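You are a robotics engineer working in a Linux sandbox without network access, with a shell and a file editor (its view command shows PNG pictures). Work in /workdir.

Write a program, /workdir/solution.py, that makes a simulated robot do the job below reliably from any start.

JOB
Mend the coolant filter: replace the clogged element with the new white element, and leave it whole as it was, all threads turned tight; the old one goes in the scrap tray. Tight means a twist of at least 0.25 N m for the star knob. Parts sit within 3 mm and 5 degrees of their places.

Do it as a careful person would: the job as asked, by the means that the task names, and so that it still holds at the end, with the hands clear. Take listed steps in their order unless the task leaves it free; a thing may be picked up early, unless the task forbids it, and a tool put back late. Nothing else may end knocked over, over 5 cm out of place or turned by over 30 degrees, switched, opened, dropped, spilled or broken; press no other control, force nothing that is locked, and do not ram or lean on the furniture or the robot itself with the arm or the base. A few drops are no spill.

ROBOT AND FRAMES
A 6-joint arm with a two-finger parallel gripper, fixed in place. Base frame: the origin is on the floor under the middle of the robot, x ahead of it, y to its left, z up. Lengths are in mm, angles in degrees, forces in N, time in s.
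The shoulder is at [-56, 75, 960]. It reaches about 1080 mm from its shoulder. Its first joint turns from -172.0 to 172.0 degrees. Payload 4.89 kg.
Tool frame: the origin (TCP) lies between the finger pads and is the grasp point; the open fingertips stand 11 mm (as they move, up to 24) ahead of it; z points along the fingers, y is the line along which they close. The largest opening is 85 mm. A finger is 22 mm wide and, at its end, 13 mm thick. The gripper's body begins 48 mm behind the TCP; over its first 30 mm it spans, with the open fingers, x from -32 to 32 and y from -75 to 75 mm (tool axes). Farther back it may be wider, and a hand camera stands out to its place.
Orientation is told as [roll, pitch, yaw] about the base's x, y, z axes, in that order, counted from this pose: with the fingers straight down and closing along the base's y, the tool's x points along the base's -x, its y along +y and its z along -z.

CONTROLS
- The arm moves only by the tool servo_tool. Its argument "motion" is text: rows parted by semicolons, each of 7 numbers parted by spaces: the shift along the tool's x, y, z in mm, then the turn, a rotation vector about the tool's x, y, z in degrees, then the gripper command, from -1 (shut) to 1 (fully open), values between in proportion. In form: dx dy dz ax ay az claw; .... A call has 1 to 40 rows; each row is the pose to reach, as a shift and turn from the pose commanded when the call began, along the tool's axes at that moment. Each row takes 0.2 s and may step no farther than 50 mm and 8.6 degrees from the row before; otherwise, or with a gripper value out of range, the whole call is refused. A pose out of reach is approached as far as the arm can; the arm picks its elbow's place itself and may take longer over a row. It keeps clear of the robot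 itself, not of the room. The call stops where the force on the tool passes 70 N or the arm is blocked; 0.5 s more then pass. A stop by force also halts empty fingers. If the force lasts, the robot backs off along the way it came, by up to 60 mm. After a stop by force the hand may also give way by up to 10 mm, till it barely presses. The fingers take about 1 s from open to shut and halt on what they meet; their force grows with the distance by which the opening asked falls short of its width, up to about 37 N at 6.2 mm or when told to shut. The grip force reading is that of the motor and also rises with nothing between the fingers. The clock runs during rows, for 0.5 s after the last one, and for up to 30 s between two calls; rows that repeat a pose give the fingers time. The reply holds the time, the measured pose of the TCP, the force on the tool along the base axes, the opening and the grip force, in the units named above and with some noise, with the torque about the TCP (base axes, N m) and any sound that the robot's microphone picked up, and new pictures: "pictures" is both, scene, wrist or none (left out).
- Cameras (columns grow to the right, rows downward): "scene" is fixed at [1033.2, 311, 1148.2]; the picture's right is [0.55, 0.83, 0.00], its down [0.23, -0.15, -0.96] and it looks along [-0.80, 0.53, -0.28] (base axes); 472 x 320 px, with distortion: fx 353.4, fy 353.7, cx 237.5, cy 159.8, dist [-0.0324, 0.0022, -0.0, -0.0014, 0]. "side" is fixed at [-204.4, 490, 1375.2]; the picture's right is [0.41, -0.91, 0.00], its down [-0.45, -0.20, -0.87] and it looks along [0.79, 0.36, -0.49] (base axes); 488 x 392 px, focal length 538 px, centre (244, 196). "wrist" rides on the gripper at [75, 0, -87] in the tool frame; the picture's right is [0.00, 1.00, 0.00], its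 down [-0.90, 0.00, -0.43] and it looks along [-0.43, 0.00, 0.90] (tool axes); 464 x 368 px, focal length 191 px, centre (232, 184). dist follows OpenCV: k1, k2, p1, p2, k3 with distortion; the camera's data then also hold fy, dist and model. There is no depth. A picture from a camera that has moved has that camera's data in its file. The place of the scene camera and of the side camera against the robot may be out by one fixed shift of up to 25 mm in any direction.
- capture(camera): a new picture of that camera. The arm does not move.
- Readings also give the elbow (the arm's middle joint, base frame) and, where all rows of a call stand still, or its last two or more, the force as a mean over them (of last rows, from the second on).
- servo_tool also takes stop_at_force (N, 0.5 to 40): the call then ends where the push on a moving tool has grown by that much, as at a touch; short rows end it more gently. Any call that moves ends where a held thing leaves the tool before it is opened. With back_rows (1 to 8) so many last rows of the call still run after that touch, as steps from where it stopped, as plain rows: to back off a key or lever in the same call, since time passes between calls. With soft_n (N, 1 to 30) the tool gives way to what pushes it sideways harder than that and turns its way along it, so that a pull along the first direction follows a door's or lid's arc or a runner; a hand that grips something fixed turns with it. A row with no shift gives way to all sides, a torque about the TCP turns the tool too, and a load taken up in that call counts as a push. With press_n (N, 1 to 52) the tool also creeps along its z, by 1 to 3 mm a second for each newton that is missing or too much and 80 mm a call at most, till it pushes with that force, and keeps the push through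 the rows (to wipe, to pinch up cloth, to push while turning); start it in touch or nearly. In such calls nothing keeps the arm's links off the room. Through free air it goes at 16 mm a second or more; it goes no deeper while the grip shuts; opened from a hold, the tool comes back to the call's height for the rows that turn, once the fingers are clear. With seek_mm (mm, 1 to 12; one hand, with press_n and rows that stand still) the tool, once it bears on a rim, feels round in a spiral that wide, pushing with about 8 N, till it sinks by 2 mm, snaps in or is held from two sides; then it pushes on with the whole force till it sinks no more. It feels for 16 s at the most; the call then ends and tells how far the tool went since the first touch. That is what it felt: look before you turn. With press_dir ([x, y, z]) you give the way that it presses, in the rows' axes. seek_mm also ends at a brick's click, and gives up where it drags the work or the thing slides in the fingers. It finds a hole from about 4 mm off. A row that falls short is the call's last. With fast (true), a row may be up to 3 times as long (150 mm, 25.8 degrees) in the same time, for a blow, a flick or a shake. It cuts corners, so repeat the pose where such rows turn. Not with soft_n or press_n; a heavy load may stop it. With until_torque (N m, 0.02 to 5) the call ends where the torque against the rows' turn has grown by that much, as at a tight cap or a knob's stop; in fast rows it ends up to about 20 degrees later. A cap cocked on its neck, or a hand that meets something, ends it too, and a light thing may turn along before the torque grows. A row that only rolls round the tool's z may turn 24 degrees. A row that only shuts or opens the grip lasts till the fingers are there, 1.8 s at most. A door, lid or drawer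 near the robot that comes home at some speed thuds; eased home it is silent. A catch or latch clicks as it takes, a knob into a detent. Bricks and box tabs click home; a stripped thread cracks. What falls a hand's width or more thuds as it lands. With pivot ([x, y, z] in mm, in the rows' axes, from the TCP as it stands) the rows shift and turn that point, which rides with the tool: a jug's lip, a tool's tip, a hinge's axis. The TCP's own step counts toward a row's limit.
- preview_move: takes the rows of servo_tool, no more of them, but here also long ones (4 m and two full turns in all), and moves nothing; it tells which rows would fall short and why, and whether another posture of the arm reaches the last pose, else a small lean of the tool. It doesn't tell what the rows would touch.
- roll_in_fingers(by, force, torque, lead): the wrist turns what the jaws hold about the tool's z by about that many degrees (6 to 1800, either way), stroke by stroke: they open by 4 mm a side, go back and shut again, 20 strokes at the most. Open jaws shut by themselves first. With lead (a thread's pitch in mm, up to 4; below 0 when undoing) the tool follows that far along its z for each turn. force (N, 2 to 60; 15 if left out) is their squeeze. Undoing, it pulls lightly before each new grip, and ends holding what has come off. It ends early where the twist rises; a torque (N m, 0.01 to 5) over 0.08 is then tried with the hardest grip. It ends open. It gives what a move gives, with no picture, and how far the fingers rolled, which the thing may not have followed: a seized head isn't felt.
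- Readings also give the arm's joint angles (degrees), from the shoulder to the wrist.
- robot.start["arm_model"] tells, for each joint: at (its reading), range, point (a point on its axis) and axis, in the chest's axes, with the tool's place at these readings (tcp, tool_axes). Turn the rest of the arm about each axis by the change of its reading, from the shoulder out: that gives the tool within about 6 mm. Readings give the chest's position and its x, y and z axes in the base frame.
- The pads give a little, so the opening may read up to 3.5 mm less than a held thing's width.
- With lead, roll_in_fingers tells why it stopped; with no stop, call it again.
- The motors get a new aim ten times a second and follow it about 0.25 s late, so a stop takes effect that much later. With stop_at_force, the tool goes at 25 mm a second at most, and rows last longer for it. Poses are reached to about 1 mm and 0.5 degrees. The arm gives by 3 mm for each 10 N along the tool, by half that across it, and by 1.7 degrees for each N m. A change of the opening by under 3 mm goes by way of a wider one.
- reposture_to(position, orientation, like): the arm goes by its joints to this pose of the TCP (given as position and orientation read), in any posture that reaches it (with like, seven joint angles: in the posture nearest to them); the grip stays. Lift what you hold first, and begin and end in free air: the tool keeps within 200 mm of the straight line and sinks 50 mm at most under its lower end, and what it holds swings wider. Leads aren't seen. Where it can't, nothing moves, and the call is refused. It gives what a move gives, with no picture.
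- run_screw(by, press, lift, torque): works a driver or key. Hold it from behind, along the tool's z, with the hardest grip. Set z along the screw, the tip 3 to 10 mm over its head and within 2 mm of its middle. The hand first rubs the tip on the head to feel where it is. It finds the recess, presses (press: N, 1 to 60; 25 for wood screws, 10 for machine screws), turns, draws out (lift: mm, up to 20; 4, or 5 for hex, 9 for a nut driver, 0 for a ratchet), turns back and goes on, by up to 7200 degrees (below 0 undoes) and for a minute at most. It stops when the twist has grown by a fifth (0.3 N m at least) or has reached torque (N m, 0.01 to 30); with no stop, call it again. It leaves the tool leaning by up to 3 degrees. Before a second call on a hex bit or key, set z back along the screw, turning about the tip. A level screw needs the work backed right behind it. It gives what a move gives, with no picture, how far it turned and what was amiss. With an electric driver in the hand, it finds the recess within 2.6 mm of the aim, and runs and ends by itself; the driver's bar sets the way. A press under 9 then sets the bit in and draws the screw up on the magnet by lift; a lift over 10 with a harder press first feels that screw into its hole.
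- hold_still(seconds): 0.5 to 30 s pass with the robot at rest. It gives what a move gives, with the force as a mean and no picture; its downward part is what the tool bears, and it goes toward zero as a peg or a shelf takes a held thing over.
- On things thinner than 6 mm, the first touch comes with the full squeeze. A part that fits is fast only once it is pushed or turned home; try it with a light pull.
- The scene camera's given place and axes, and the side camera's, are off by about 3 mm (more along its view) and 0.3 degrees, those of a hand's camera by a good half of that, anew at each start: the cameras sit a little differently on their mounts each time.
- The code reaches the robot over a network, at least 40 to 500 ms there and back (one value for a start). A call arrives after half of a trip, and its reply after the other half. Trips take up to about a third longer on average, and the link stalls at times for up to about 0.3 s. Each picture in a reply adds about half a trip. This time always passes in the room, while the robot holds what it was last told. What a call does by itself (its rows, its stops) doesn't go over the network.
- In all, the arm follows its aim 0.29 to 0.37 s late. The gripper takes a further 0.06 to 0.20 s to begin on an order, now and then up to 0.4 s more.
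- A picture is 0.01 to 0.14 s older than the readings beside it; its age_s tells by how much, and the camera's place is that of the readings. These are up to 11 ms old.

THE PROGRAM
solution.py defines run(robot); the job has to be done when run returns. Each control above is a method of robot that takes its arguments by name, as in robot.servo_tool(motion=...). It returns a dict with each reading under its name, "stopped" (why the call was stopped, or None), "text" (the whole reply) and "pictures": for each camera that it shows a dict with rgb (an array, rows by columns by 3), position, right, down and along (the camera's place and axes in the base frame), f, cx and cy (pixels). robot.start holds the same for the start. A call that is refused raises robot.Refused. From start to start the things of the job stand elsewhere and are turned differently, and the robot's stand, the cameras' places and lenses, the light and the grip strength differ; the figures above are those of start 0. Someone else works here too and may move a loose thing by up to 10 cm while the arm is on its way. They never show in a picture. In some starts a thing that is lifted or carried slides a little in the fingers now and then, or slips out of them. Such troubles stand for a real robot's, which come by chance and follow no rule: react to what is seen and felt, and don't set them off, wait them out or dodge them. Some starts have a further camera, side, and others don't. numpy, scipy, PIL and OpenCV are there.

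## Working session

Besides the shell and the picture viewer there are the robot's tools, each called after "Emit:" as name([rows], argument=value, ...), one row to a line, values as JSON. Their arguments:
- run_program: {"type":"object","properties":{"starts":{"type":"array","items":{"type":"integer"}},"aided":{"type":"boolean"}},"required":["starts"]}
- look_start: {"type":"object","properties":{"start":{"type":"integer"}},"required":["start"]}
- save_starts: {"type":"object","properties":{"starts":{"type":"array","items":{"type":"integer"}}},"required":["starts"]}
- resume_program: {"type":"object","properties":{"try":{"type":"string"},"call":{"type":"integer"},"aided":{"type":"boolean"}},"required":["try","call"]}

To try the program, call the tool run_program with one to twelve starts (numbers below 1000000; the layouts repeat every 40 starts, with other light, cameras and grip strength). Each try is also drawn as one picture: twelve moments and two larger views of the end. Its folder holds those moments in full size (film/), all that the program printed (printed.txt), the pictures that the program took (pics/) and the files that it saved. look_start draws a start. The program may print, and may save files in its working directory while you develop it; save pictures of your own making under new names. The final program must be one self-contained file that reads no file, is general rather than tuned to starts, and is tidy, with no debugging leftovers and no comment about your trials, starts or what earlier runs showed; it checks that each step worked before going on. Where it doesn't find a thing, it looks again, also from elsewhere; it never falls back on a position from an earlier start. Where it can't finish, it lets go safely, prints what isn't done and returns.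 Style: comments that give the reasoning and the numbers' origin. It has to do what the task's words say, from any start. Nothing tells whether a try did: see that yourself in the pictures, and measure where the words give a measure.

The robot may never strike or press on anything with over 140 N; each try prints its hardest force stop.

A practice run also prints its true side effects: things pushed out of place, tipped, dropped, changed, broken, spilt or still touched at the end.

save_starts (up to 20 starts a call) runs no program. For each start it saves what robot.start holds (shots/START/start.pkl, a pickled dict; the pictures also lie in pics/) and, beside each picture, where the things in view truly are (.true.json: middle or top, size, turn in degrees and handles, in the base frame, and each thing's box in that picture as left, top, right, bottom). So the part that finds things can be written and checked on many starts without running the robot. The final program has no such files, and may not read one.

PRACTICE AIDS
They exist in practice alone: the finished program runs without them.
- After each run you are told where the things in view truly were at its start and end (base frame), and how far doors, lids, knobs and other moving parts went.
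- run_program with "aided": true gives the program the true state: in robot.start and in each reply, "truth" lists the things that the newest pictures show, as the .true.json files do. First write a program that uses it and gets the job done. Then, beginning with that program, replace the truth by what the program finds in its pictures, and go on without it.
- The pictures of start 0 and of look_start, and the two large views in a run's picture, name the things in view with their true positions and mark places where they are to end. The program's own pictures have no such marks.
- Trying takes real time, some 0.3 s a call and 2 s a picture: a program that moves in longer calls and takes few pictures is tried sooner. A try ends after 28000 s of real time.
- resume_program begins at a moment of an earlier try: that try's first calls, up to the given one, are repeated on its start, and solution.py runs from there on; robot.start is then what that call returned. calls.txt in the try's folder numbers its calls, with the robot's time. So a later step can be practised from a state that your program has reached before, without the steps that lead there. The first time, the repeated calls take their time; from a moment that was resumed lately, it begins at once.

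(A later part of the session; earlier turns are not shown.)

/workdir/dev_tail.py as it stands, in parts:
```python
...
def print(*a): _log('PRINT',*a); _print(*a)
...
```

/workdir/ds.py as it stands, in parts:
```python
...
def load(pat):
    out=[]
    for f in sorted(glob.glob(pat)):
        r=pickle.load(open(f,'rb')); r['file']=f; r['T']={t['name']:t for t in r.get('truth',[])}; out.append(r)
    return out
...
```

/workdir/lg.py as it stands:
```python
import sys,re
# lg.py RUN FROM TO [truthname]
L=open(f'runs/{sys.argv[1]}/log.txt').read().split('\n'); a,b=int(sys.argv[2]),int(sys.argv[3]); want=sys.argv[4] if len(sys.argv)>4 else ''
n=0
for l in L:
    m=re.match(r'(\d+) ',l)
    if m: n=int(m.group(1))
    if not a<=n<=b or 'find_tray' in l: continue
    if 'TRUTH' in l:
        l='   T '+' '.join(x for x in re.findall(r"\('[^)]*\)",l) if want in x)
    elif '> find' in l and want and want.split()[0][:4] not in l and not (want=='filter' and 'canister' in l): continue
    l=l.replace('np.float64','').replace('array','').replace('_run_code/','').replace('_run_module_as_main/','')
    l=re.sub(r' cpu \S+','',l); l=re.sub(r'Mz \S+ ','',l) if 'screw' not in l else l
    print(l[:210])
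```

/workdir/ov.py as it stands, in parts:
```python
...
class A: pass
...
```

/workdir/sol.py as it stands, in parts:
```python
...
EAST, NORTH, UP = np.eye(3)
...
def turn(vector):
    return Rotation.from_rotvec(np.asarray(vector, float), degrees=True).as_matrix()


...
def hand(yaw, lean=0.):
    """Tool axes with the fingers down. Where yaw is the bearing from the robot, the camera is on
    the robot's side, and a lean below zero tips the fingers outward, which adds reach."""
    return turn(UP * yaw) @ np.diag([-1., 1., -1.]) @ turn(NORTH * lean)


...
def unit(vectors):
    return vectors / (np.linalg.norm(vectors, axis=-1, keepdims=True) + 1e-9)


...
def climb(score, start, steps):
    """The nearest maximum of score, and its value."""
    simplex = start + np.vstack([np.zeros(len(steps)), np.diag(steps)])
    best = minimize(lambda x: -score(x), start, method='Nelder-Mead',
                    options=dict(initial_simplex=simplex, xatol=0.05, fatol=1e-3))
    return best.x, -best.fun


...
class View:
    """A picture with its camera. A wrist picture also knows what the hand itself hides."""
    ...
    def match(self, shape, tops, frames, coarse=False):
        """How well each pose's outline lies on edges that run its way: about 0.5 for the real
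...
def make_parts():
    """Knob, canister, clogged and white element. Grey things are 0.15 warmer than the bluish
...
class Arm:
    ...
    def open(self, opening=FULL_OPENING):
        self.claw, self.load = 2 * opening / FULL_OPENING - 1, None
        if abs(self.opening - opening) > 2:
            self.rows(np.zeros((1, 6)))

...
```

Emit:
run_program(starts=[31,33,37,40,41,42,43,45,46,47,48,96], aided=true)

```text
start 31: the program ran to its end; ended at 493 s after 228 calls; force stops 0; side effects: none; picture: runs/021_start31/film.png
truly, at the start (base frame, mm): white element middle [306.0, 643.0, 776.0], turned 159.0 degrees; filter canister middle [430.0, 645.0, 827.0], turned 0.0 degrees; star knob middle [430.0, 645.0, 887.0], turned 0.0 degrees; filter scrap tray top [600.0, 655.0, 744.0], turned 0.0 degrees; brass valve middle [784.0, -75.0, 872.0], turned -130.0 degrees
truly, at the end (base frame, mm): white element middle [431.0, 645.0, 822.0], turned 165.0 degrees; filter canister middle [430.0, 646.0, 827.0], turned 0.0 degrees; star knob middle [430.0, 645.0, 887.0], turned -170.0 degrees; clogged element middle [595.0, 658.0, 780.0], turned -9.0 degrees; filter scrap tray top [600.0, 655.0, 744.0], turned 0.0 degrees; scrap tray middle [600.0, 655.0, 755.0], turned 0.0 degrees; yellow-ringed collet middle [515.0, 845.0, 760.0], turned -2.0 degrees
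The star knob: it is no longer where it was; looking again.
The filter is mended.

start 33: the program ran to its end; ended at 442 s after 217 calls; force stops 0; side effects: none; picture: runs/021_start33/film.png
truly, at the start (base frame, mm): white element middle [324.0, 612.0, 776.0], turned -61.0 degrees; filter canister middle [530.0, 645.0, 827.0], turned 0.0 degrees; star knob middle [530.0, 645.0, 887.0], turned 0.0 degrees; filter scrap tray top [700.0, 655.0, 744.0], turned 0.0 degrees
truly, at the end (base frame, mm): white element middle [530.0, 646.0, 822.0], turned -75.0 degrees; filter canister middle [530.0, 646.0, 827.0], turned 1.0 degrees; star knob middle [530.0, 645.0, 887.0], turned -161.0 degrees; clogged element middle [697.0, 658.0, 780.0], turned -8.0 degrees; filter scrap tray top [700.0, 655.0, 744.0], turned 0.0 degrees; scrap tray middle [700.0, 655.0, 755.0], turned 0.0 degrees; yellow-ringed collet middle [615.0, 845.0, 760.0], turned -2.0 degrees; red-ringed collet middle [375.0, 785.0, 760.0], turned -2.0 degrees
The filter is mended.

start 37: the program ran to its end; ended at 816 s after 352 calls; force stops 0; side effects: clogged element was dropped, not set down; picture: runs/021_start37/film.png
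truly, at the start (base frame, mm): white element middle [342.0, 659.0, 776.0], turned 113.0 degrees; filter canister middle [430.0, 745.0, 827.0], turned 0.0 degrees; star knob middle [430.0, 745.0, 887.0], turned 0.0 degrees; filter scrap tray top [600.0, 755.0, 744.0], turned 0.0 degrees; green air tube middle [68.0, 762.0, 743.0]; black air tube middle [140.0, 757.0, 743.0]
truly, at the end (base frame, mm): white element middle [429.0, 745.0, 822.0], turned 126.0 degrees; filter canister middle [429.0, 745.0, 827.0], turned -10.0 degrees; star knob middle [430.0, 745.0, 887.0], turned -156.0 degrees; clogged element middle [586.0, 786.0, 764.0], turned 58.0 degrees; filter scrap tray top [599.0, 757.0, 744.0], turned 0.0 degrees; scrap tray middle [599.0, 757.0, 755.0], turned 0.0 degrees; yellow-ringed collet middle [515.0, 945.0, 760.0], turned -2.0 degrees; red-ringed collet middle [275.0, 885.0, 760.0], turned -2.0 degrees; filter leaflet middle [404.0, 1074.0, 873.0], turned -1.0 degrees
The clogged element: it slipped out of the fingers; looking again.
The clogged element: it slipped out of the fingers; looking again.
Looking for the clogged element: no pose gives that view.
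Looking for the clogged element: no pose gives that view.
The canister: it does not go down over the rod; looking again.
Looking for the clogged element: no pose gives that view.
Looking for the clogged element: no pose gives that view.
The filter is mended.

start 40: the program ran to its end; ended at 434 s after 219 calls; force stops 0; side effects: none; picture: runs/021_start40/film.png
truly, at the start (base frame, mm): white element middle [422.0, 880.0, 776.0], turned 51.0 degrees; filter canister middle [380.0, 745.0, 827.0], turned 0.0 degrees; star knob middle [380.0, 745.0, 887.0], turned 0.0 degrees; filter scrap tray top [550.0, 755.0, 744.0], turned 0.0 degrees
truly, at the end (base frame, mm): white element middle [379.0, 746.0, 822.0], turned 64.0 degrees; filter canister middle [380.0, 745.0, 827.0], turned 0.0 degrees; star knob middle [380.0, 745.0, 887.0], turned -149.0 degrees; clogged element middle [549.0, 756.0, 780.0], turned -10.0 degrees; filter scrap tray top [550.0, 755.0, 744.0], turned 0.0 degrees; scrap tray middle [550.0, 755.0, 755.0], turned 0.0 degrees; yellow-ringed collet middle [465.0, 945.0, 760.0], turned -2.0 degrees
The canister: it is no longer where it was; looking again.
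The filter is mended.

start 41: the program ran to its end; ended at 424 s after 212 calls; force stops 0; side effects: none; picture: runs/021_start41/film.png
truly, at the start (base frame, mm): white element middle [365.0, 851.0, 776.0], turned -62.0 degrees; filter canister middle [380.0, 695.0, 827.0], turned 0.0 degrees; star knob middle [380.0, 695.0, 887.0], turned 0.0 degrees; filter scrap tray top [550.0, 705.0, 744.0], turned 0.0 degrees
truly, at the end (base frame, mm): white element middle [380.0, 695.0, 822.0], turned -52.0 degrees; filter canister middle [380.0, 694.0, 827.0], turned 0.0 degrees; star knob middle [380.0, 695.0, 887.0], turned -149.0 degrees; clogged element middle [548.0, 708.0, 780.0], turned -10.0 degrees; filter scrap tray top [550.0, 705.0, 744.0], turned 0.0 degrees; scrap tray middle [550.0, 705.0, 755.0], turned 0.0 degrees; yellow-ringed collet middle [465.0, 895.0, 760.0], turned -2.0 degrees
The filter is mended.

start 42: the program ran to its end; ended at 438 s after 213 calls; force stops 0; side effects: none; picture: runs/021_start42/film.png
truly, at the start (base frame, mm): white element middle [258.0, 619.0, 776.0], turned -84.0 degrees; filter canister middle [430.0, 645.0, 827.0], turned 0.0 degrees; star knob middle [430.0, 645.0, 887.0], turned 0.0 degrees; filter scrap tray top [600.0, 655.0, 744.0], turned 0.0 degrees; black air tube middle [140.0, 657.0, 743.0]; green air tube middle [68.0, 662.0, 743.0]; red-ringed collet middle [275.0, 785.0, 760.0], turned -2.0 degrees; black tube plug middle [159.0, 791.0, 747.0], turned 0.0 degrees; black tube plug middle [121.0, 791.0, 747.0], turned 0.0 degrees; green tube plug middle [87.0, 791.0, 747.0], turned 0.0 degrees; green tube plug middle [49.0, 791.0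, 747.0], turned 0.0 degrees
truly, at the end (base frame, mm): white element middle [431.0, 645.0, 822.0], turned -81.0 degrees; filter canister middle [430.0, 646.0, 827.0], turned 0.0 degrees; star knob middle [430.0, 645.0, 887.0], turned -154.0 degrees; clogged element middle [599.0, 657.0, 780.0], turned -9.0 degrees; filter scrap tray top [600.0, 655.0, 744.0], turned 0.0 degrees; scrap tray middle [600.0, 655.0, 755.0], turned 0.0 degrees; yellow-ringed collet middle [515.0, 845.0, 760.0], turned -2.0 degrees
The filter is mended.

start 43: the program ran to its end; ended at 421 s after 223 calls; force stops 0; side effects: none; picture: runs/021_start43/film.png
truly, at the start (base frame, mm): white element middle [629.0, -242.0, 776.0], turned -113.0 degrees; filter canister middle [695.0, -380.0, 827.0], turned -90.0 degrees; star knob middle [695.0, -380.0, 887.0], turned -90.0 degrees; filter scrap tray top [705.0, -550.0, 744.0], turned -90.0 degrees; black air tube middle [707.0, -90.0, 743.0]; green air tube middle [712.0, -18.0, 743.0]
truly, at the end (base frame, mm): white element middle [696.0, -380.0, 822.0], turned -101.0 degrees; filter canister middle [695.0, -381.0, 827.0], turned -90.0 degrees; star knob middle [695.0, -380.0, 887.0], turned -125.0 degrees; clogged element middle [707.0, -552.0, 780.0], turned -99.0 degrees; filter scrap tray top [705.0, -550.0, 744.0], turned -90.0 degrees; scrap tray middle [705.0, -550.0, 755.0], turned -90.0 degrees; yellow-ringed collet middle [895.0, -465.0, 760.0], turned -92.0 degrees; filter leaflet middle [1041.0, -435.0, 873.0], turned -94.0 degrees
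The white element: it is no longer where it was; looking again.
The filter is mended.

start 45: the program ran to its end; ended at 467 s after 224 calls; force stops 0; side effects: none; picture: runs/021_start45/film.png
truly, at the start (base frame, mm): white element middle [652.0, 137.0, 776.0], turned 2.0 degrees; filter canister middle [725.0, 188.0, 827.0], turned -45.0 degrees; star knob middle [725.0, 188.0, 887.0], turned -45.0 degrees; filter scrap tray top [852.0, 74.0, 744.0], turned -45.0 degrees
truly, at the end (base frame, mm): white element middle [726.0, 188.0, 822.0], turned 3.0 degrees; filter canister middle [724.0, 188.0, 827.0], turned -44.0 degrees; star knob middle [725.0, 188.0, 887.0], turned 43.0 degrees; clogged element middle [852.0, 75.0, 780.0], turned -55.0 degrees; filter scrap tray top [852.0, 74.0, 744.0], turned -45.0 degrees; scrap tray middle [852.0, 74.0, 755.0], turned -45.0 degrees; yellow-ringed collet middle [926.0, 269.0, 760.0], turned -47.0 degrees
The canister: it slipped out of the fingers; looking again.
The filter is mended.

start 46: the program ran to its end; ended at 448 s after 211 calls; force stops 0; side effects: none; picture: runs/021_start46/film.png
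truly, at the start (base frame, mm): white element middle [303.0, 737.0, 776.0], turned 32.0 degrees; filter canister middle [380.0, 645.0, 827.0], turned 0.0 degrees; star knob middle [380.0, 645.0, 887.0], turned 0.0 degrees; filter scrap tray top [550.0, 655.0, 744.0], turned 0.0 degrees
truly, at the end (base frame, mm): white element middle [380.0, 646.0, 822.0], turned 38.0 degrees; filter canister middle [380.0, 645.0, 827.0], turned -7.0 degrees; star knob middle [380.0, 645.0, 887.0], turned -152.0 degrees; clogged element middle [547.0, 657.0, 780.0], turned -14.0 degrees; filter scrap tray top [550.0, 655.0, 744.0], turned 0.0 degrees; scrap tray middle [550.0, 655.0, 755.0], turned 0.0 degrees; yellow-ringed collet middle [465.0, 845.0, 760.0], turned -2.0 degrees
The filter is mended.

start 47: the program ran to its end; ended at 453 s after 212 calls; force stops 0; side effects: none; picture: runs/021_start47/film.png
truly, at the start (base frame, mm): white element middle [271.0, -620.0, 776.0], turned -175.0 degrees; filter canister middle [223.0, -760.0, 827.0], turned -135.0 degrees; star knob middle [223.0, -760.0, 887.0], turned -135.0 degrees; filter scrap tray top [110.0, -887.0, 744.0], turned -135.0 degrees
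truly, at the end (base frame, mm): white element middle [223.0, -759.0, 822.0], turned 177.0 degrees; filter canister middle [223.0, -759.0, 827.0], turned -136.0 degrees; star knob middle [223.0, -760.0, 887.0], turned 69.0 degrees; clogged element middle [111.0, -888.0, 780.0], turned -144.0 degrees; filter scrap tray top [110.0, -888.0, 744.0], turned -135.0 degrees; scrap tray middle [110.0, -888.0, 755.0], turned -135.0 degrees; yellow-ringed collet middle [304.0, -962.0, 760.0], turned -137.0 degrees; red-ringed collet middle [431.0, -750.0, 760.0], turned -137.0 degrees
The filter is mended.

start 48: the program ran to its end; ended at 697 s after 273 calls; force stops 0; side effects: none; picture: runs/021_start48/film.png
truly, at the start (base frame, mm): white element middle [354.0, 589.0, 776.0], turned 150.0 degrees; filter canister middle [530.0, 645.0, 827.0], turned 0.0 degrees; star knob middle [530.0, 645.0, 887.0], turned 0.0 degrees; filter scrap tray top [700.0, 655.0, 744.0], turned 0.0 degrees
truly, at the end (base frame, mm): white element middle [530.0, 646.0, 822.0], turned 143.0 degrees; filter canister middle [530.0, 645.0, 827.0], turned 0.0 degrees; star knob middle [530.0, 645.0, 887.0], turned 81.0 degrees; clogged element middle [694.0, 655.0, 780.0], turned -8.0 degrees; filter scrap tray top [700.0, 655.0, 744.0], turned 0.0 degrees; scrap tray middle [700.0, 655.0, 755.0], turned 0.0 degrees; yellow-ringed collet middle [615.0, 845.0, 760.0], turned -2.0 degrees; red-ringed collet middle [375.0, 785.0, 760.0], turned -2.0 degrees
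The star knob: it is no longer where it was; looking again.
The star knob: the open hand touched something; looking again.
The star knob: it is not square in the fingers; looking again.
The filter is mended.

start 96: the program ran to its end; ended at 483 s after 212 calls; force stops 0; side effects: none; picture: runs/021_start96/film.png
truly, at the start (base frame, mm): white element middle [845.0, 72.0, 776.0], turned 102.0 degrees; filter canister middle [866.0, 188.0, 827.0], turned -45.0 degrees; star knob middle [866.0, 188.0, 887.0], turned -45.0 degrees; filter scrap tray top [993.0, 74.0, 744.0], turned -45.0 degrees
truly, at the end (base frame, mm): white element middle [866.0, 187.0, 822.0], turned 111.0 degrees; filter canister middle [866.0, 187.0, 827.0], turned -45.0 degrees; star knob middle [866.0, 188.0, 887.0], turned 159.0 degrees; clogged element middle [994.0, 77.0, 780.0], turned -53.0 degrees; filter scrap tray top [994.0, 74.0, 744.0], turned -45.0 degrees; scrap tray middle [994.0, 74.0, 755.0], turned -45.0 degrees; yellow-ringed collet middle [1068.0, 269.0, 760.0], turned -47.0 degrees; red-ringed collet middle [856.0, 396.0, 760.0], turned -47.0 degrees
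The filter is mended.
```

```bash
cd /workdir && grep -n "PRINT" runs/021_start37/log.txt | head; python lg.py 021_start37 104 140 clogged | cut -c1-185
```

```text
172:PRINT The clogged element: it slipped out of the fingers; looking again.
196:PRINT The clogged element: it slipped out of the fingers; looking again.
208:PRINT Looking for the clogged element: no pose gives that view.
209:PRINT Looking for the clogged element: no pose gives that view.
479:PRINT The canister: it does not go down over the rod; looking again.
619:PRINT Looking for the clogged element: no pose gives that view.
620:PRINT Looking for the clogged element: no pose gives that view.
645:PRINT The filter is mended.
104 grip/take/move 241.6 [429.7, 745.4, 846.7] [-0.1, -24.2, 63.5] F [-0.4, -0.2, -1.1] w 62.3 
105 grip/take/shut 243.5 [429.9, 745.6, 847.1] [0.0, -23.9, 63.5] F [0.11, -0.06, 0.0] w 40.2 
106 lift/rise/move 246.1 [431.0, 744.0, 972.3] [0.0, -23.9, 63.5] F [0.7, -0.1, -0.7] w 0.0 ['stopped in row 7: the held thing left the tool; the commande']
PRINT The clogged element: it slipped out of the fingers; looking again.
107 scrap_clogged/recover/open 248.4 [431.0, 744.0, 972.1] [0.0, -23.9, 63.5] F [0.04, -0.05, -0.04] w 60.5 
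108 survey/look_at/move 250.0 [412.8, 709.7, 1076.9] [0.0, -0.5, 63.4] F [-0.4, -0.5, -0.7] w 60.5 
109 survey/look_at/look 251.3 [412.8, 709.5, 1077.1] [0.1, -0.3, 63.4] F [-0.04, 0.14, 0.29] w 60.5 
   T ('clogged ', [429.0, 746.0, 822.0], 0)
   > find ('clogged element', np.True_, 130, ([429.1, 745. , 861.4]), 'tilt', 0, '', 'spin', 0, True, 0.51)
   > posture ('clogged element', 0, -24, 'room', (42.9))
110 grip/travel/move 254.7 [429.3, 743.9, 944.4] [-0.1, -23.7, 63.8] F [0.0, -0.4, 0.3] w 62.3 
111 grip/travel/move 256.2 [429.6, 744.6, 897.2] [-0.1, -24.1, 63.8] F [0.6, -0.7, -0.4] w 62.3 
112 scrap_clogged/grip/look 257.4 [429.6, 744.6, 897.2] [-0.1, -24.2, 63.8] F [-0.2, 0.14, -0.06] w 62.3 
   T ('clogged ', [429.0, 746.0, 822.0], 0)
   > find ('clogged element', np.True_, 12, ([429.1, 745.9, 858.9]), 'tilt', 1, '', 'spin', 0, True, 0.45)
113 grip/take/move 260.9 [430.2, 745.3, 848.2] [-0.1, -24.2, 63.8] F [0.3, 0.6, -0.2] w 62.3 
114 grip/take/shut 263.4 [430.3, 745.4, 848.3] [-0.1, -23.8, 63.8] F [-0.17, 0.15, 0.07] w 40.2 
115 lift/rise/move 265.9 [431.0, 746.5, 975.0] [-0.1, -23.8, 63.8] F [-0.4, -0.1, 0.0] w 40.2 
116 lift/check_hold/look 267.1 [431.1, 746.6, 975.0] [0.0, -23.8, 63.8] F [0.02, -0.07, -0.57] w 40.2 
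   T ('clogged ', [431.0, 746.0, 949.0], 0)
   > check_hold ('clogged element', ([ -3.7,  -0. , -10. ]), (-23.8), ([430.8, 746.1, 985.6]))
   > posture ('clogged element', 0, -24, 'room', (-6.6))
117 carry/place_top/move 269.6 [601.0, 755.5, 974.5] [0.2, -23.7, 54.1] F [-1.3, 0.5, -0.8] w 31.3 ['heard: thud']
PRINT The clogged element: it slipped out of the fingers; looking again.
118 scrap_clogged/recover/open 271.8 [601.0, 755.6, 974.6] [0.2, -23.7, 54.2] F [0.03, -0.17, -0.21] w 59.7 
119 survey/look_at/move 273.8 [551.0, 684.3, 1070.3] [0.0, -8.2, 54.2] F [-0.9, -0.3, 0.5] w 59.7 
120 survey/look_at/look 275.1 [551.0, 684.4, 1070.3] [0.0, -8.1, 54.2] F [0.23, 0.08, 0.16] w 59.7 
   T ('clogged ', [586.0, 786.0, 764.0], 90)
   > find ('clogged element', np.False_, 130, ([600.7, 755. , 985.1]), 'tilt', 0, '', 'spin', -10, True, None)
   > find ('clogged element', np.False_, 280, ([600.7, 755. , 985.1]), 'tilt', 0, '', 'spin', -10, True, None)
PRINT Looking for the clogged element: no pose gives that view.
PRINT Looking for the clogged element: no pose gives that view.
121 survey/look_at/move 279.8 [352.1, 539.2, 1077.7] [-0.4, -0.1, 61.5] F [-0.5, 0.1, -0.4] w 59.7 
122 survey/look_at/look 281.0 [352.4, 539.0, 1077.9] [-0.3, 0.0, 61.5] F [-0.1, 0.16, -0.16] w 59.7 
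   T ('clogged ', [586.0, 786.0, 764.0], 90)
   > find ('clogged element', False, 130, ([600.7, 755. , 985.1]), 'tilt', 0, '', 'spin', -10, True, None)
   > find ('clogged element', np.False_, 280, ([600.7, 755. , 985.1]), 'tilt', 0, '', 'spin', -10, True, None)
123 survey/look_at/move 285.2 [576.0, 658.0, 1075.8] [0.1, 0.0, 51.9] F [-0.2, -0.7, 0.1] w 59.7 
124 survey/look_at/look 286.5 [575.9, 658.5, 1075.5] [0.1, 0.0, 52.0] F [0.11, 0.05, -0.1] w 59.7 
   T ('clogged ', [586.0, 786.0, 764.0], 90)
   > find ('clogged element', np.False_, 130, ([600.7, 755. , 985.1]), 'tilt', 0, '', 'spin', -10, True, None)
   > find ('clogged element', np.False_, 280, ([600.7, 755. , 985.1]), 'tilt', 0, '', 'spin', -10, True, None)
   > find_anyhow ('clogged element', np.True_, 2382, ([538.9, 776.4, 763.4]), 'foot', ([574.9, 775.5, 743.6]), 'tilt', 91, 179, 'spin', 86, [0.49, 0.15, 0.37])
125 examine/look_at/move 292.9 [553.0, 741.5, 952.1] [0.2, -9.7, 56.1] F [0.6, -0.4, -0.3] w 59.7 
126 examine/look_at/look 294.1 [553.0, 741.5, 952.3] [0.2, -9.9, 56.1] F [0.12, 0.03, -0.04] w 59.7 
   T ('clogged ', [586.0, 786.0, 764.0], 90)
127 examine/look_at/move 297.1 [541.5, 754.3, 951.5] [-0.3, -0.2, 106.3] F [0.4, 0.0, -0.5] w 59.7 ['out of reach, approached as far as the arm can: row 8 (row 8']
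128 examine/look_at/look 298.4 [541.5, 754.4, 951.6] [-0.4, -0.3, 106.3] F [0.04, -0.06, -0.12] w 59.7 
   T ('clogged ', [586.0, 786.0, 764.0], 90)
129 examine/look_at/move 300.2 [544.2, 751.1, 950.8] [-0.6, 0.3, 95.3] F [0.7, -0.1, 0.7] w 59.7 ['out of reach, approached as far as the arm can: row 2 (row 2']
130 examine/look_at/move 301.5 [542.1, 750.0, 949.9] [0.1, 0.3, 91.8] F [0.5, 0.2, 0.4] w 59.7 ['out of reach, approached as far as the arm can: row 1 (row 1']
131 examine/look_at/look 302.8 [542.1, 750.0, 949.9] [0.1, 0.3, 91.9] F [-0.16, 0.14, 0.04] w 59.7 
   T ('clogged ', [586.0, 786.0, 764.0], 90)
   > find_anyhow ('clogged element', np.True_, 225, ([541. , 774.7, 764.3]), 'foot', ([577. , 775.4, 743.6]), 'tilt', 89, -179, 'spin', -89, [0.29, 0.37, 0.53])
132 survey/look_at/move 308.2 [319.9, 625.9, 1078.3] [-0.4, -0.3, 66.9] F [0.2, -0.6, 0.1] w 59.7 
133 survey/look_at/look 309.5 [320.0, 625.8, 1078.3] [-0.3, -0.1, 66.9] F [0.18, 0.39, -0.11] w 59.7 
   T ('clogged ', [586.0, 786.0, 764.0], 90)
   > find ('clogged element', False, 9, ([541. , 774.7, 764.3]), 'tilt', 89, -179, 'spin', -89, False, None)
   > find ('clogged element', False, 130, ([541. , 774.7, 764.3]), 'tilt', 89, -179, 'spin', -89, False, None)
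   > posture ('white element', -15, 0, 'room', (10.3))
134 grip/open 313.1 [320.0, 625.8, 1078.3] [-0.3, -0.1, 66.9] F [-0.11, 0.01, -0.06] w 62.8 
135 grip/travel/move 315.0 [342.3, 655.3, 942.4] [0.2, 0.0, 51.8] F [-0.6, 0.0, -0.1] w 62.8 
136 grip/travel/move 316.6 [341.0, 659.4, 849.5] [-0.4, 0.2, 51.8] F [0.3, 0.4, 0.1] w 62.8 
137 grip/look 317.9 [340.9, 659.4, 849.5] [-0.3, 0.1, 51.8] F [0.28, -0.14, 0.09] w 62.8 
   T ('clogged ', [586.0, 786.0, 764.0], 90)
138 grip/take/move 321.2 [342.4, 660.3, 800.5] [0.2, 0.2, 51.8] F [-0.1, 0.4, 0.1] w 62.8 
139 grip/take/shut 323.8 [342.4, 660.3, 800.6] [0.2, 0.2, 51.8] F [-0.1, 0.12, 0.08] w 39.9 
140 lift/rise/move 326.7 [342.8, 658.9, 973.5] [0.2, 0.2, 51.8] F [0.1, -1.2, -0.9] w 39.9 
```

```bash
cd /workdir && for f in runs/01[4-9]_start*/log.txt runs/02*_start*/log.txt; do grep -B2 "PRINT.*slipped out" $f | grep -v "SABOT" | grep "^[0-9]" | grep "left the tool\|thud\|w 0.0" | sed "s|^|$(echo $f | cut -c6-16) |; s/F \[[^]]*\] Mz [^ ]* //" | cut -c1-200; done; echo; grep -l thud runs/01[4-79]_start*/log.txt runs/021_start*/log.txt; python - <<'EOF'
import glob,re,numpy as np
# slides, from truth: offset of the held part's centre under the TCP between consecutive looks
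for f in sorted(glob.glob('/workdir/runs/01[679]_start*/log.txt')+glob.glob('/workdir/runs/02[01]_start*/log.txt')):
    L=open(f).read().split('\n'); prev=None; out=[]
    for i,l in enumerate(L):
        if 'take/shut' in l or 'grip/shut' in l: prev=None
        m=re.match(r'(\d+) (\S*check_hold)/look \S+ \[([^]]*)\]',l)
        if m and 'TRUTH' in L[i+1]:
            nm=re.search(r"check_hold \('([^']*)'",' '.join(L[i+2:i+4]))
            if not nm: continue
            key={'canister':'filter c'}.get(nm.group(1),nm.group(1)[:8])
            t=re.search(r"\('%s', \[([^]]*)\]"%key,L[i+1])
            if not t: continue
            dz=eval(m.group(3))[2]-eval(t.group(1))[2]
            nominal={'filter c':31,'star kno':14,'clogged ':25,'white el':25}[key]
            base=nominal if prev is None else prev
            if dz-base>2.6: out.append(f'{key[:5]}@{m.group(1)}:{m.group(2).split("/")[0]}:{dz-base:.0f}')
            prev=dz
    if out: print(f[14:25],out)
EOF
```

```text
016_start11 127 lift/rise/move 272.6 [213.5, 622.9, 947.8] [0.0, 0.0, 76.2] w 0.0 ['stopped in row 9: the held thing left the tool; the commanded pose is now the measured one']
016_start4/ 108 lift/rise/move 244.9 [332.1, 695.9, 969.9] [-0.1, -0.3, 69.2] w 0.4 ['stopped in row 7: the held thing left the tool; the commanded pose is now the measured one']
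017_start56 128 lift/rise/move 290.8 [846.7, 72.4, 903.9] [0.4, 0.2, 5.3] w 0.0 ['stopped in row 7: the held thing left the tool; the commande']
017_start56 138 lift/rise/move 312.9 [843.9, 74.9, 960.7] [-0.4, 0.2, 5.8] w 0.0 ['stopped in row 9: the held thing left the tool; the commande']
017_start57 126 lift/rise/move 261.0 [386.7, 803.3, 975.0] [-0.4, -0.1, 68.2] w 6.5 ['heard: thud']
018_start8/ 92 lift/rise/move 190.2 [530.8, 643.5, 990.0] [-0.1, -0.1, 53.6] w 0.0 ['stopped in row 7: the held thing left the tool; the commande']
019_start31 145 lift/rise/move 303.8 [516.7, 543.5, 919.1] [0.0, 0.1, 65.4] w 0.0 ['stopped in row 7: the held thing left the tool; the commande']
019_start33 145 lift/rise/move 302.4 [438.3, 545.4, 925.2] [0.1, -0.4, 55.4] w 0.0 ['stopped in row 8: the held thing left the tool; the commande']
020_start67 86 lift/rise/move 190.7 [429.5, 745.3, 962.7] [0.1, 0.0, 63.7] w 0.0 ['stopped in row 7: the held thing left the tool; the commande']
020_start67 139 lift/rise/move 296.4 [219.1, 669.2, 942.9] [0.0, -23.8, 76.9] w 0.2 ['stopped in row 9: the held thing left the tool; the commande']
021_start37 106 lift/rise/move 246.1 [431.0, 744.0, 972.3] [0.0, -23.9, 63.5] w 0.0 ['stopped in row 7: the held thing left the tool; the commande']
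021_start37 117 carry/place_top/move 269.6 [601.0, 755.5, 974.5] [0.2, -23.7, 54.1] w 31.3 ['heard: thud']
021_start45 88 lift/rise/move 195.0 [724.4, 187.2, 968.0] [0.0, -0.1, 16.0] w 0.0 ['stopped in row 7: the held thing left the tool; the commande']

runs/017_start57/log.txt
runs/021_start37/log.txt
016_start10 ['star @169:carry:4']
016_start4/ ['star @92:carry:3']
017_start55 ['filte@95:set_down:3']
017_start58 ['star @69:lift:6', 'white@128:carry:3', 'star @172:carry:4']
017_start60 ['star @172:carry:4']
017_start62 ['star @171:carry:6']
019_start27 ['white@126:lift:7']
019_start31 ['star @74:set_down:4']
019_start35 ['white@130:thread_on_rod:4']
019_start37 ['star @68:lift:4', 'filte@87:lift:5']
019_start39 ['filte@163:lift:3']
020_start67 ['filte@97:lift:5']
020_start68 ['filte@156:lift:6', 'star @219:lift:8', 'star @254:carry:4']
020_start70 ['filte@209:carry:3']
020_start72 ['star @183:carry:4']
021_start31 ['filte@152:thread_on_rod:4']
021_start37 ['star @69:lift:4', 'filte@88:lift:3', 'white@165:lift:6', 'white@192:lift:20', 'filte@239:lift:6']
021_start46 ['star @68:lift:5']
021_start47 ['filte@88:lift:3']
021_start48 ['star @203:carry:4', 'star @225:lift:4']
```

```bash
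cd /workdir && python lg.py 021_start37 139 218 white | grep -v "look_at\|travel\|posture" | cut -c1-175 | sed 's/F \[[^]]*\] //' | head -90
```

```text
139 grip/take/shut 323.8 [342.4, 660.3, 800.6] [0.2, 0.2, 51.8] w 39.9 
140 lift/rise/move 326.7 [342.8, 658.9, 973.5] [0.2, 0.2, 51.8] w 39.9 
141 lift/check_hold/look 327.9 [342.7, 658.9, 973.9] [0.2, 0.2, 51.8] w 39.9 
   T ('white el', [341.0, 658.0, 949.0], 0)
   > check_hold ('white element', ([  0.8,   0. , -14.5]), (0.2), ([342.3, 658.3, 988.4]))
142 carry/place_top/move 330.1 [429.8, 743.9, 971.1] [0.0, 0.0, 63.8] w 39.9 
143 carry/check_hold/look 331.4 [429.6, 743.8, 971.1] [0.0, -0.1, 63.8] w 39.9 
   T ('white el', [429.0, 742.0, 946.0], 0)
   > check_hold ('white element', ([  0.8,   0. , -14.5]), (0.2), ([429.2, 743.1, 985.6]))
144 thread_on_rod/place_top/move 333.6 [432.2, 746.1, 949.0] [0.0, -0.1, 63.8] w 39.9 
145 thread_on_rod/place_top/move 339.1 [431.4, 745.8, 846.5] [0.0, -0.1, 63.8] w 39.9 ['stopped in row 3: the force on the tool changed by as much a']
146 thread_on_rod/check_hold/look 340.4 [431.3, 745.7, 846.6] [0.0, -0.1, 63.8] w 39.9 
   T ('white el', [431.0, 744.0, 822.0], 0)
   > check_hold ('white element', ([  0.8,   0. , -14.5]), (0.2), ([430.9, 745. , 861.1]))
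147 fit/thread_on_rod/seek 346.9 [430.8, 747.9, 846.6] [0.0, 0.0, 63.8] w 39.9 ['the tool went since the first touch: [-0.8, 2.2, 0.0]', 'stopped in row 3
148 fit/release/open 348.8 [430.8, 747.8, 846.7] [0.0, 0.0, 63.8] w 61.5 
149 release/rise/move 350.4 [431.3, 749.0, 897.4] [0.0, 0.0, 63.8] w 61.5 
150 look 351.7 [431.2, 748.9, 897.2] [0.0, 0.0, 63.8] w 61.5 
   T ('white el', [430.0, 746.0, 822.0], 0)
   > find ('white element', np.True_, 12, ([429.3, 745.2, 862.5]), 'tilt', 0, '', 'spin', 12, True, 0.45)
151 seated/look 353.3 [431.2, 748.9, 897.2] [0.0, 0.0, 63.8] w 61.5 
   T ('white el', [430.0, 746.0, 822.0], 0)
   > find ('white element', np.True_, 0, ([429.3, 745.2, 862.6]), 'tilt', 0, '', 'spin', 12, True, 0.44)
   T ('white el', [430.0, 746.0, 822.0], 0)
   > find ('white element', np.True_, 130, ([429.2, 745.2, 863.7]), 'tilt', 0, '', 'spin', 12, True, 0.56)
157 seated/look 364.8 [430.3, 743.1, 904.6] [0.0, 0.0, 63.8] w 61.5 
   T ('white el', [430.0, 746.0, 822.0], 0)
   > find ('white element', np.True_, 0, ([429.1, 745.3, 862.5]), 'tilt', 0, '', 'spin', 12, True, 0.43)
161 grip/look 371.1 [429.3, 746.6, 897.9] [0.0, 0.0, 63.3] w 61.5 
   T ('white el', [430.0, 746.0, 822.0], 0)
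   > find ('white element', np.True_, 12, ([429.4, 745.2, 862.4]), 'tilt', 0, '', 'spin', 12, True, 0.43)
162 grip/take/move 374.4 [430.4, 744.7, 851.8] [0.0, 0.0, 63.8] w 61.5 
163 grip/take/shut 376.9 [430.4, 744.7, 851.8] [0.0, 0.0, 63.8] w 40.0 
164 lift/rise/move 379.4 [430.4, 745.5, 975.2] [0.0, 0.0, 63.8] w 40.0 
165 lift/check_hold/look 380.6 [430.4, 745.5, 975.5] [0.0, 0.0, 63.8] w 40.0 
   T ('white el', [431.0, 747.0, 945.0], 0)
   > check_hold ('white element', ([  0. ,   0. , -10.6]), (0.0), ([430.4, 745.5, 986.1]))
166 carry/place_top/move 382.3 [429.7, 744.7, 975.2] [0.0, 0.0, 63.3] w 40.0 
167 carry/check_hold/look 383.5 [429.7, 744.7, 975.3] [0.0, 0.0, 63.3] w 40.0 
   T ('white el', [430.0, 746.0, 945.0], 0)
   > check_hold ('white element', ([  0. ,   0. , -10.6]), (0.0), ([429.7, 744.7, 985.9]))
168 thread_on_rod/place_top/move 385.8 [429.3, 745.0, 952.6] [0.0, 0.0, 63.3] w 40.0 
169 thread_on_rod/place_top/move 391.3 [430.4, 744.6, 852.1] [0.0, -0.1, 63.3] w 40.0 ['stopped in row 3: the force on the tool changed by as much a']
170 thread_on_rod/check_hold/look 392.5 [430.3, 744.6, 852.1] [0.0, 0.0, 63.3] w 40.0 
   T ('white el', [431.0, 746.0, 822.0], 0)
   > check_hold ('white element', ([  0. ,   0. , -10.6]), (0.0), ([430.3, 744.6, 862.7]))
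171 fit/thread_on_rod/seek 399.9 [429.3, 742.4, 852.0] [0.1, -0.6, 63.4] w 40.0 ['the tool went since the first touch: [-1.2, -2.1, 0.0]', 'stopped in r
172 thread_on_rod/place_top/move 401.5 [429.2, 742.4, 852.0] [0.0, -0.6, 63.4] w 40.0 ['stopped in row 1: the force on the tool changed by as much a']
173 thread_on_rod/check_hold/look 402.7 [429.2, 742.5, 852.0] [0.0, -0.6, 63.4] w 40.0 
   T ('white el', [430.0, 744.0, 822.0], 0)
   > check_hold ('white element', ([  0. ,   0. , -10.6]), (0.0), ([429.1, 742.4, 862.6]))
174 fit/thread_on_rod/seek 408.8 [429.6, 744.9, 851.9] [0.0, -0.6, 63.4] w 40.0 ['the tool went since the first touch: [0.4, 2.5, 0.0]', 'stopped in row 
175 fit/release/open 410.6 [429.6, 744.9, 851.9] [0.0, -0.6, 63.4] w 61.6 
176 release/rise/move 412.3 [430.4, 744.3, 897.1] [0.0, -0.6, 63.4] w 61.6 
177 look 413.5 [430.5, 744.4, 897.2] [0.0, -0.6, 63.4] w 61.6 
   T ('white el', [430.0, 746.0, 822.0], 0)
   > find ('white element', np.True_, 12, ([429.6, 745.1, 862.5]), 'tilt', 0, '', 'spin', 12, True, 0.4)
178 seated/look 415.1 [430.4, 744.4, 897.2] [0.0, -0.6, 63.4] w 61.6 
   T ('white el', [430.0, 746.0, 822.0], 0)
   > find ('white element', np.True_, 0, ([429.6, 745.1, 862.8]), 'tilt', 0, '', 'spin', 12, True, 0.4)
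   T ('white el', [430.0, 746.0, 822.0], 0)
   > find ('white element', np.True_, 130, ([429.6, 745.1, 863.3]), 'tilt', 0, '', 'spin', 12, True, 0.56)
184 seated/look 426.7 [430.1, 743.8, 905.0] [0.2, -0.1, 63.7] w 61.6 
   T ('white el', [430.0, 746.0, 822.0], 0)
   > find ('white element', np.True_, 0, ([429.5, 745.1, 862.4]), 'tilt', 0, '', 'spin', 12, True, 0.44)
188 grip/look 433.0 [432.1, 745.0, 898.7] [0.2, -0.1, 63.7] w 61.6 
   T ('white el', [430.0, 746.0, 822.0], 0)
   > find ('white element', np.True_, 12, ([430. , 744.9, 862.5]), 'tilt', 0, '', 'spin', 12, True, 0.42)
189 grip/take/move 436.3 [429.0, 745.0, 851.9] [-0.1, 0.0, 63.4] w 61.6 
190 grip/take/shut 438.9 [429.3, 745.2, 852.2] [0.0, 0.0, 63.4] w 40.3 
191 lift/rise/move 441.3 [428.3, 745.1, 973.4] [0.0, 0.0, 63.4] w 40.3 
192 lift/check_hold/look 442.6 [428.4, 745.1, 973.5] [0.0, 0.0, 63.4] w 40.3 
   T ('white el', [429.0, 746.0, 929.0], 0)
   > check_hold ('white element', ([-0. ,  0. ,  4.7]), (0.0), ([428.4, 745.1, 968.8]))
193 lift/rise/move 444.1 [429.1, 744.5, 990.9] [0.0, 0.0, 63.4] w 40.3 
194 lift/check_hold/look 445.4 [429.0, 744.5, 991.0] [0.0, 0.0, 63.4] w 40.3 
   T ('white el', [429.0, 745.0, 946.0], 0)
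   > check_hold ('white element', ([-0. ,  0. ,  4.7]), (0.0), ([429. , 744.5, 986.3]))
195 carry/place_top/move 447.1 [430.4, 744.9, 991.1] [0.0, 0.0, 63.4] w 40.3 
196 carry/check_hold/look 448.3 [430.4, 744.9, 991.0] [0.0, 0.0, 63.4] w 40.3 
   T ('white el', [431.0, 746.0, 946.0], 0)
   > check_hold ('white element', ([-0. ,  0. ,  4.7]), (0.0), ([430.4, 744.9, 986.3]))
197 thread_on_rod/place_top/move 450.6 [430.0, 744.3, 967.5] [0.0, 0.0, 63.4] w 40.3 
198 thread_on_rod/place_top/move 456.0 [430.5, 744.9, 866.9] [-0.1, -0.1, 63.4] w 40.3 ['stopped in row 3: the force on the tool changed by as much a']
199 thread_on_rod/check_hold/look 457.3 [430.5, 744.9, 866.9] [-0.1, 0.0, 63.4] w 40.3 
   T ('white el', [431.0, 746.0, 822.0], 0)
   > check_hold ('white element', ([-0. ,  0. ,  4.7]), (0.0), ([430.5, 744.9, 862.2]))
200 fit/thread_on_rod/seek 463.9 [428.1, 743.9, 866.9] [-0.6, -0.4, 63.2] w 40.3 ['the tool went since the first touch: [-2.2, -0.9, 0.1]', 'stopped in 
201 fit/release/open 465.6 [428.1, 743.8, 866.9] [-0.6, -0.4, 63.2] w 61.4 
202 release/rise/move 467.0 [428.5, 744.6, 897.0] [-0.6, -0.4, 63.2] w 61.4 
```

```bash
cd /workdir && cat > st1.py <<'EOF'
import glob,re,numpy as np,sys
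# per run: axis error, mount, on-rod height errors (close looks), in-hand height errors
seat={'star knob':13,'canister':47,'clogged element':36,'white element':36}
for f in sorted(sum([glob.glob(f'runs/{a}_start*/log.txt') for a in sys.argv[1:]],[])):
    L=open(f).read().split('\n'); T={}; E={}; H={}; last=''; ms=''
    for l in L:
        m=re.match(r'(\d+) (\S+)',l)
        if m: last=m.group(2)
        if 'TRUTH' in l: T.update({a:np.array(b) for a,b,c in eval(l.split('TRUTH')[1]) if b})
        if '> measure_filter' in l:
            a=re.findall(r'array\((\[[^]]*\])\)',l); ax=np.array(eval(a[0]))-(T['star kno']-[0,0,147]); ms=f'ax {ax.round(1)} mt {a[1]}'
        m=re.search(r"> find \('([^']*)', np.True_, (\d+), array\((\[[^]]*\])\).*True, ([\d.]+)\)",l)
        if m and 'survey' not in last:
            k={'canister':'filter c'}.get(m.group(1),m.group(1)[:8]); E.setdefault(k[:2],[]).append(eval(m.group(3))[2]-T[k][2]-seat[m.group(1)])
        m=re.search(r"> check_hold \('([^']*)'.*array\((\[[^]]*\])\)\)",l)
        if m:
            k={'canister':'filter c'}.get(m.group(1),m.group(1)[:8]); H.setdefault(k[:2],[]).append(eval(m.group(2))[2]-T[k][2]-seat[m.group(1)])
    big=lambda v: max(v,key=abs)
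    print(f[5:16],ms.replace(' ,',',').replace('  ',' '),'rod',' '.join(f'{k}{big(v):+.1f}' for k,v in E.items()),'| hand',' '.join(f'{k}{big(v):+.1f}' for k,v in H.items()))
EOF
python st1.py 019 021
```

```text
019_start25 ax [-0.3 0.1 -0.8] mt [-1.1, 1.2, -0.2] rod st+1.5 fi-1.3 cl-0.3 wh+2.7 | hand st-1.0 fi-1.3 cl-0.7 wh-1.1
019_start27 ax [ 0.4 -0.1 -0.9] mt [3.1, 0.3, 1.2] rod st-3.3 fi-3.7 cl-1.7 wh-1.5 | hand st-2.5 fi-3.2 cl-2.2 wh-2.7
019_start28 ax [ 0. -0.2 -0.4] mt [-1.9, 1., 0.2] rod st+1.7 fi+2.6 cl+0.2 wh+1.3 | hand st+2.0 fi+1.7 cl+0.5 wh-0.7
019_start29 ax [-0.2 -0.1 -0.8] mt [-0.8, 1., 0.2] rod st-1.3 fi-1.9 cl-0.9 wh+0.4 | hand st-3.0 fi-1.3 cl-0.8 wh-1.1
019_start30 ax [ 0.  0. -0.2] mt [ 0.6, -1., -1.6] rod st-3.6 fi-2.2 cl-2.9 wh-6.8 | hand st-3.3 fi-2.1 cl-3.5 wh-3.6
019_start31 ax [-0.1 -0.2 -0.6] mt [-1.1, 2.9, 0.3] rod st-1.2 fi-1.7 cl-1.9 wh-0.4 | hand st-0.7 fi-1.8 cl-2.3 wh-0.5
019_start32 ax [-0.2 -0.2 0.1] mt [-1.4, 0.3, 0.7] rod st-0.4 fi+2.0 cl-0.3 wh+1.3 | hand st-1.9 fi+0.6 cl-0.6 wh-0.6
019_start33 ax [ 0.  0.2 -1. ] mt [ 0.8, -0.3, 0.9] rod st-1.3 fi-1.5 cl-1.4 wh-3.5 | hand st-1.1 fi-1.8 cl-1.8 wh-1.2
019_start35 ax [ 0.6 -0.1 -0.4] mt [ 0.5, -0.7, -0.4] rod st-1.5 fi-2.2 cl-2.0 wh-2.8 | hand st-1.6 fi-1.0 cl-2.5 wh+2.6
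019_start36 ax [ 0.1 -0.1 -0.3] mt [ 0.1, -1.3, -1.2] rod st-1.0 fi-2.5 cl-0.2 wh+0.1 | hand st+0.9 fi-0.8 cl-0.7 wh-0.6
019_start37 ax [ 0.3 -0.2 -0.8] mt [ 0.1, -1.3, 0. ] rod st+3.0 fi+4.1 cl+0.7 wh+1.5 | hand st+4.5 fi+4.1 cl+1.0 wh+2.1
019_start39 ax [-0.1 -0.3 -0.4] mt [-0., 0.7, 0.5] rod st-2.2 fi-0.6 cl-1.5 wh+0.2 | hand st-2.3 fi-1.2 cl-2.0 wh-0.6
021_start31 ax [-0.2 -0.2 -0.4] mt [-1.2, 3., 0.3] rod st-1.4 fi-1.3 cl-2.0 wh-1.6 | hand st-0.5 fi-1.4 cl-2.5 wh-0.3
021_start33 ax [ 0.  0.2 -1.2] mt [ 0.7, -0.1, 1.5] rod st-2.1 fi-2.4 cl-1.6 wh-1.2 | hand st-1.7 fi-2.8 cl-2.0 wh-1.2
021_start37 ax [ 0.2 -0.2 -0.4] mt [-0.3, -1.2, 0.4] rod st+2.9 fi+5.4 cl+0.9 wh+4.8 | hand st+4.5 fi+6.2 cl+0.6 wh+5.1
021_start40 ax [ 0.1 0.1 -0.3] mt [-1.5, -0.8, -0.9] rod st+0.5 fi+2.7 cl-0.4 wh-0.5 | hand st+2.0 fi-0.3 cl-0.2 wh-0.3
021_start41 ax [-0.4 0. -0.2] mt [-0.2, 1.7, 1.5] rod st-1.7 fi-1.5 cl-2.1 wh-1.8 | hand st-4.2 fi+0.7 cl-2.5 wh-0.7
021_start42 ax [ 0.3 -0.1 -0.6] mt [1.2, 1., 2.9] rod st-0.7 fi+1.6 cl-1.2 wh+0.7 | hand st-0.8 fi-1.1 cl-1.4 wh-0.7
021_start43 ax [-0.2 0. -0.8] mt [1.2, 1.2, 1.5] rod st-1.0 fi+0.8 cl-1.5 wh-0.1 | hand st-1.4 fi-1.4 cl-2.1 wh-0.7
021_start45 ax [-0.5 -0.1 -1. ] mt [-2.1, -0., -0.8] rod st+0.2 fi-1.9 cl+0.4 wh+0.8 | hand st-1.4 fi-1.6 cl+0.5 wh-1.4
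021_start46 ax [-0.1 -0.2 -0.4] mt [ 2.1, -0.7, 0.4] rod st-1.3 fi-1.1 cl-1.4 wh+0.9 | hand st-1.7 fi-0.6 cl-1.5 wh-0.4
021_start47 ax [ 0. -0.1 -0.5] mt [0.4, 0.1, 1. ] rod st+0.3 fi-1.1 cl-0.8 wh-1.3 | hand st+1.6 fi+1.0 cl-1.4 wh-0.6
021_start48 ax [-0.1 -0.1 -0.5] mt [-0.7, -0.2, -0.6] rod st-1.1 fi-0.7 cl-0.9 wh+1.5 | hand st-0.8 fi-1.0 cl-1.3 wh-0.8
021_start96 ax [ 0.1 -0.5 -0.6] mt [-2., 1.9, -1.1] rod st-0.6 fi-1.3 cl-0.6 wh-2.2 | hand st+1.6 fi+0.7 cl-1.2 wh-1.1
```

```bash
cd /workdir && cat > t15.py <<'EOF'
from ov import *
import glob
np.set_printoptions(suppress=True,precision=2,linewidth=200)
for run in sys.argv[1:]:
    rows=[]; print(run)
    for f in sorted(glob.glob(f'runs/{run}/*_*.pkl')):
        d=pickle.load(open(f,'rb')); T={t['name']:np.array(t['centre'],float) for t in d['truth'] if 'centre' in t}
        if 'star knob' not in T or abs(T['star knob'][2]-887)>0.5 or 'check_hold' in f: continue
        est=d['job']['mount']; d['job']['mount']=np.zeros(3); s=d['state']; a=A()
        a.tcp=np.array(s['position'],float); a.tool=Rotation.from_euler('xyz',s['orientation'],degrees=True).as_matrix()@hand(0); a.opening=s['grip_width']; a.mount=np.zeros(3)
        v=View(d['pictures']['wrist'],a); top=T['star knob']+UP*13; p=make_parts()[0]
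        best=max([(v.match(p.shape,top[None]+np.array([[dx,dy,0]]),turn(UP*sp),True)[0],dx,dy,sp) for dx in range(-6,7,2) for dy in range(-6,7,2) for sp in range(0,60,10)])
        x=np.array(best[1:],float)
        for c in (True,False): x,sc=climb(lambda x:v.match(p.shape,(top+[x[0],x[1],0])[None],turn(UP*x[2]),c)[0],x,[1,1,3])
        seen=top+[x[0],x[1],0]; sight=unit(seen-v.eye)@v.tool; D=np.linalg.norm(top-v.eye)
        e=(top-seen)@v.tool; e-=sight*(e@sight)
        ex=e@unit(np.cross([0,1,0],sight)); 
        print('  ',f.split('/')[-1][:12],'D %.0f ang %.0f ex %.2f ey %.2f sc %.2f'%(D,np.degrees(np.arctan2(-sight[0],sight[2])),ex,e[1],sc))
    print('  est',est,[k for k in d['pictures']['wrist'] if k!='rgb'],d['pictures']['wrist']['f'],d['pictures']['wrist'].get('dist'))
EOF
python t15.py 021_start37 019_start30 019_start27
```

```text
021_start37
   002_look_at. D 303 ang 12 ex -0.85 ey -2.81 sc 0.61
   004_look_at. D 203 ang 15 ex -0.39 ey -0.68 sc 0.60
   006_look_at. D 149 ang 15 ex -0.04 ey -1.71 sc 0.59
   008_look_at. D 155 ang 15 ex -0.51 ey -0.87 sc 0.58
   010_look_at. D 150 ang 15 ex -0.48 ey -1.06 sc 0.45
   012_look_at. D 155 ang 15 ex 0.15 ey -0.89 sc 0.51
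   014_look_at. D 151 ang 15 ex -0.26 ey -1.54 sc 0.48
   016_look_at. D 288 ang 24 ex 0.49 ey -0.92 sc 0.63
   018_look_at. D 289 ang 23 ex 0.30 ey -0.87 sc 0.63
   022_grip.pkl D 145 ang 32 ex 1.46 ey -1.60 sc 0.48
   337__run_cod D 145 ang 31 ex 0.89 ey -1.44 sc 0.50
   338_seated.p D 145 ang 31 ex 0.83 ey -1.45 sc 0.51
   341_look_at. D 273 ang 7 ex -1.01 ey -2.38 sc 0.60
   343_look_at. D 394 ang 48 ex 2.15 ey -2.12 sc 0.51
   345_look_at. D 318 ang 11 ex -0.84 ey -3.25 sc 0.59
   347_look_at. D 165 ang 1 ex -1.71 ey -2.92 sc 0.35
   349_look_at. D 199 ang 33 ex 0.63 ey -3.53 sc 0.52
   352_look_at. D 190 ang 26 ex 0.28 ey -3.14 sc 0.46
  est [-0.26 -1.24  0.42] ['position', 'right', 'down', 'along', 'f', 'cx', 'cy', 'age_s'] 191.1 None
019_start30
   002_look_at. D 296 ang 14 ex -0.12 ey 1.26 sc 0.63
   004_look_at. D 201 ang 15 ex -0.06 ey -0.85 sc 0.60
   006_look_at. D 149 ang 14 ex 0.44 ey -0.95 sc 0.41
   008_look_at. D 154 ang 15 ex -0.00 ey -0.77 sc 0.42
   010_look_at. D 151 ang 16 ex -0.10 ey -1.06 sc 0.49
   012_look_at. D 156 ang 15 ex 0.33 ey -1.15 sc 0.43
   014_look_at. D 150 ang 16 ex -0.03 ey -1.46 sc 0.49
   016_look_at. D 288 ang 23 ex -1.34 ey -1.18 sc 0.64
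   018_look_at. D 288 ang 23 ex -0.64 ey -1.03 sc 0.64
   022_grip.pkl D 142 ang 31 ex -2.00 ey -1.66 sc 0.51
   212__run_cod D 145 ang 31 ex -1.69 ey -1.30 sc 0.49
   213_seated.p D 145 ang 31 ex -1.71 ey -1.27 sc 0.49
   216_look_at. D 292 ang 1 ex 1.17 ey 1.67 sc 0.53
  est [ 0.59 -1.01 -1.63] ['position', 'right', 'down', 'along', 'f', 'cx', 'cy', 'age_s'] 191.1 None
019_start27
   002_look_at. D 295 ang 12 ex 3.97 ey 2.10 sc 0.55
   004_look_at. D 199 ang 15 ex 3.07 ey 0.78 sc 0.54
   006_look_at. D 151 ang 17 ex 2.52 ey 0.42 sc 0.43
   008_look_at. D 155 ang 15 ex 2.82 ey 0.54 sc 0.51
   010_look_at. D 149 ang 16 ex 2.76 ey 0.58 sc 0.43
   012_look_at. D 154 ang 15 ex 3.75 ey -0.12 sc 0.37
   014_look_at. D 150 ang 16 ex 3.13 ey -0.35 sc 0.49
   016_look_at. D 287 ang 24 ex 2.42 ey 0.93 sc 0.58
   018_look_at. D 287 ang 24 ex 2.31 ey 0.88 sc 0.57
   022_grip.pkl D 141 ang 33 ex 1.77 ey -0.28 sc 0.49
   211__run_cod D 143 ang 32 ex 1.59 ey 0.70 sc 0.50
   212_seated.p D 144 ang 32 ex 1.66 ey 0.59 sc 0.50
   215_look_at. D 283 ang 8 ex 4.10 ey 2.08 sc 0.56
  est [3.14 0.25 1.22] ['position', 'right', 'down', 'along', 'f', 'cx', 'cy', 'age_s'] 191.1 None
```

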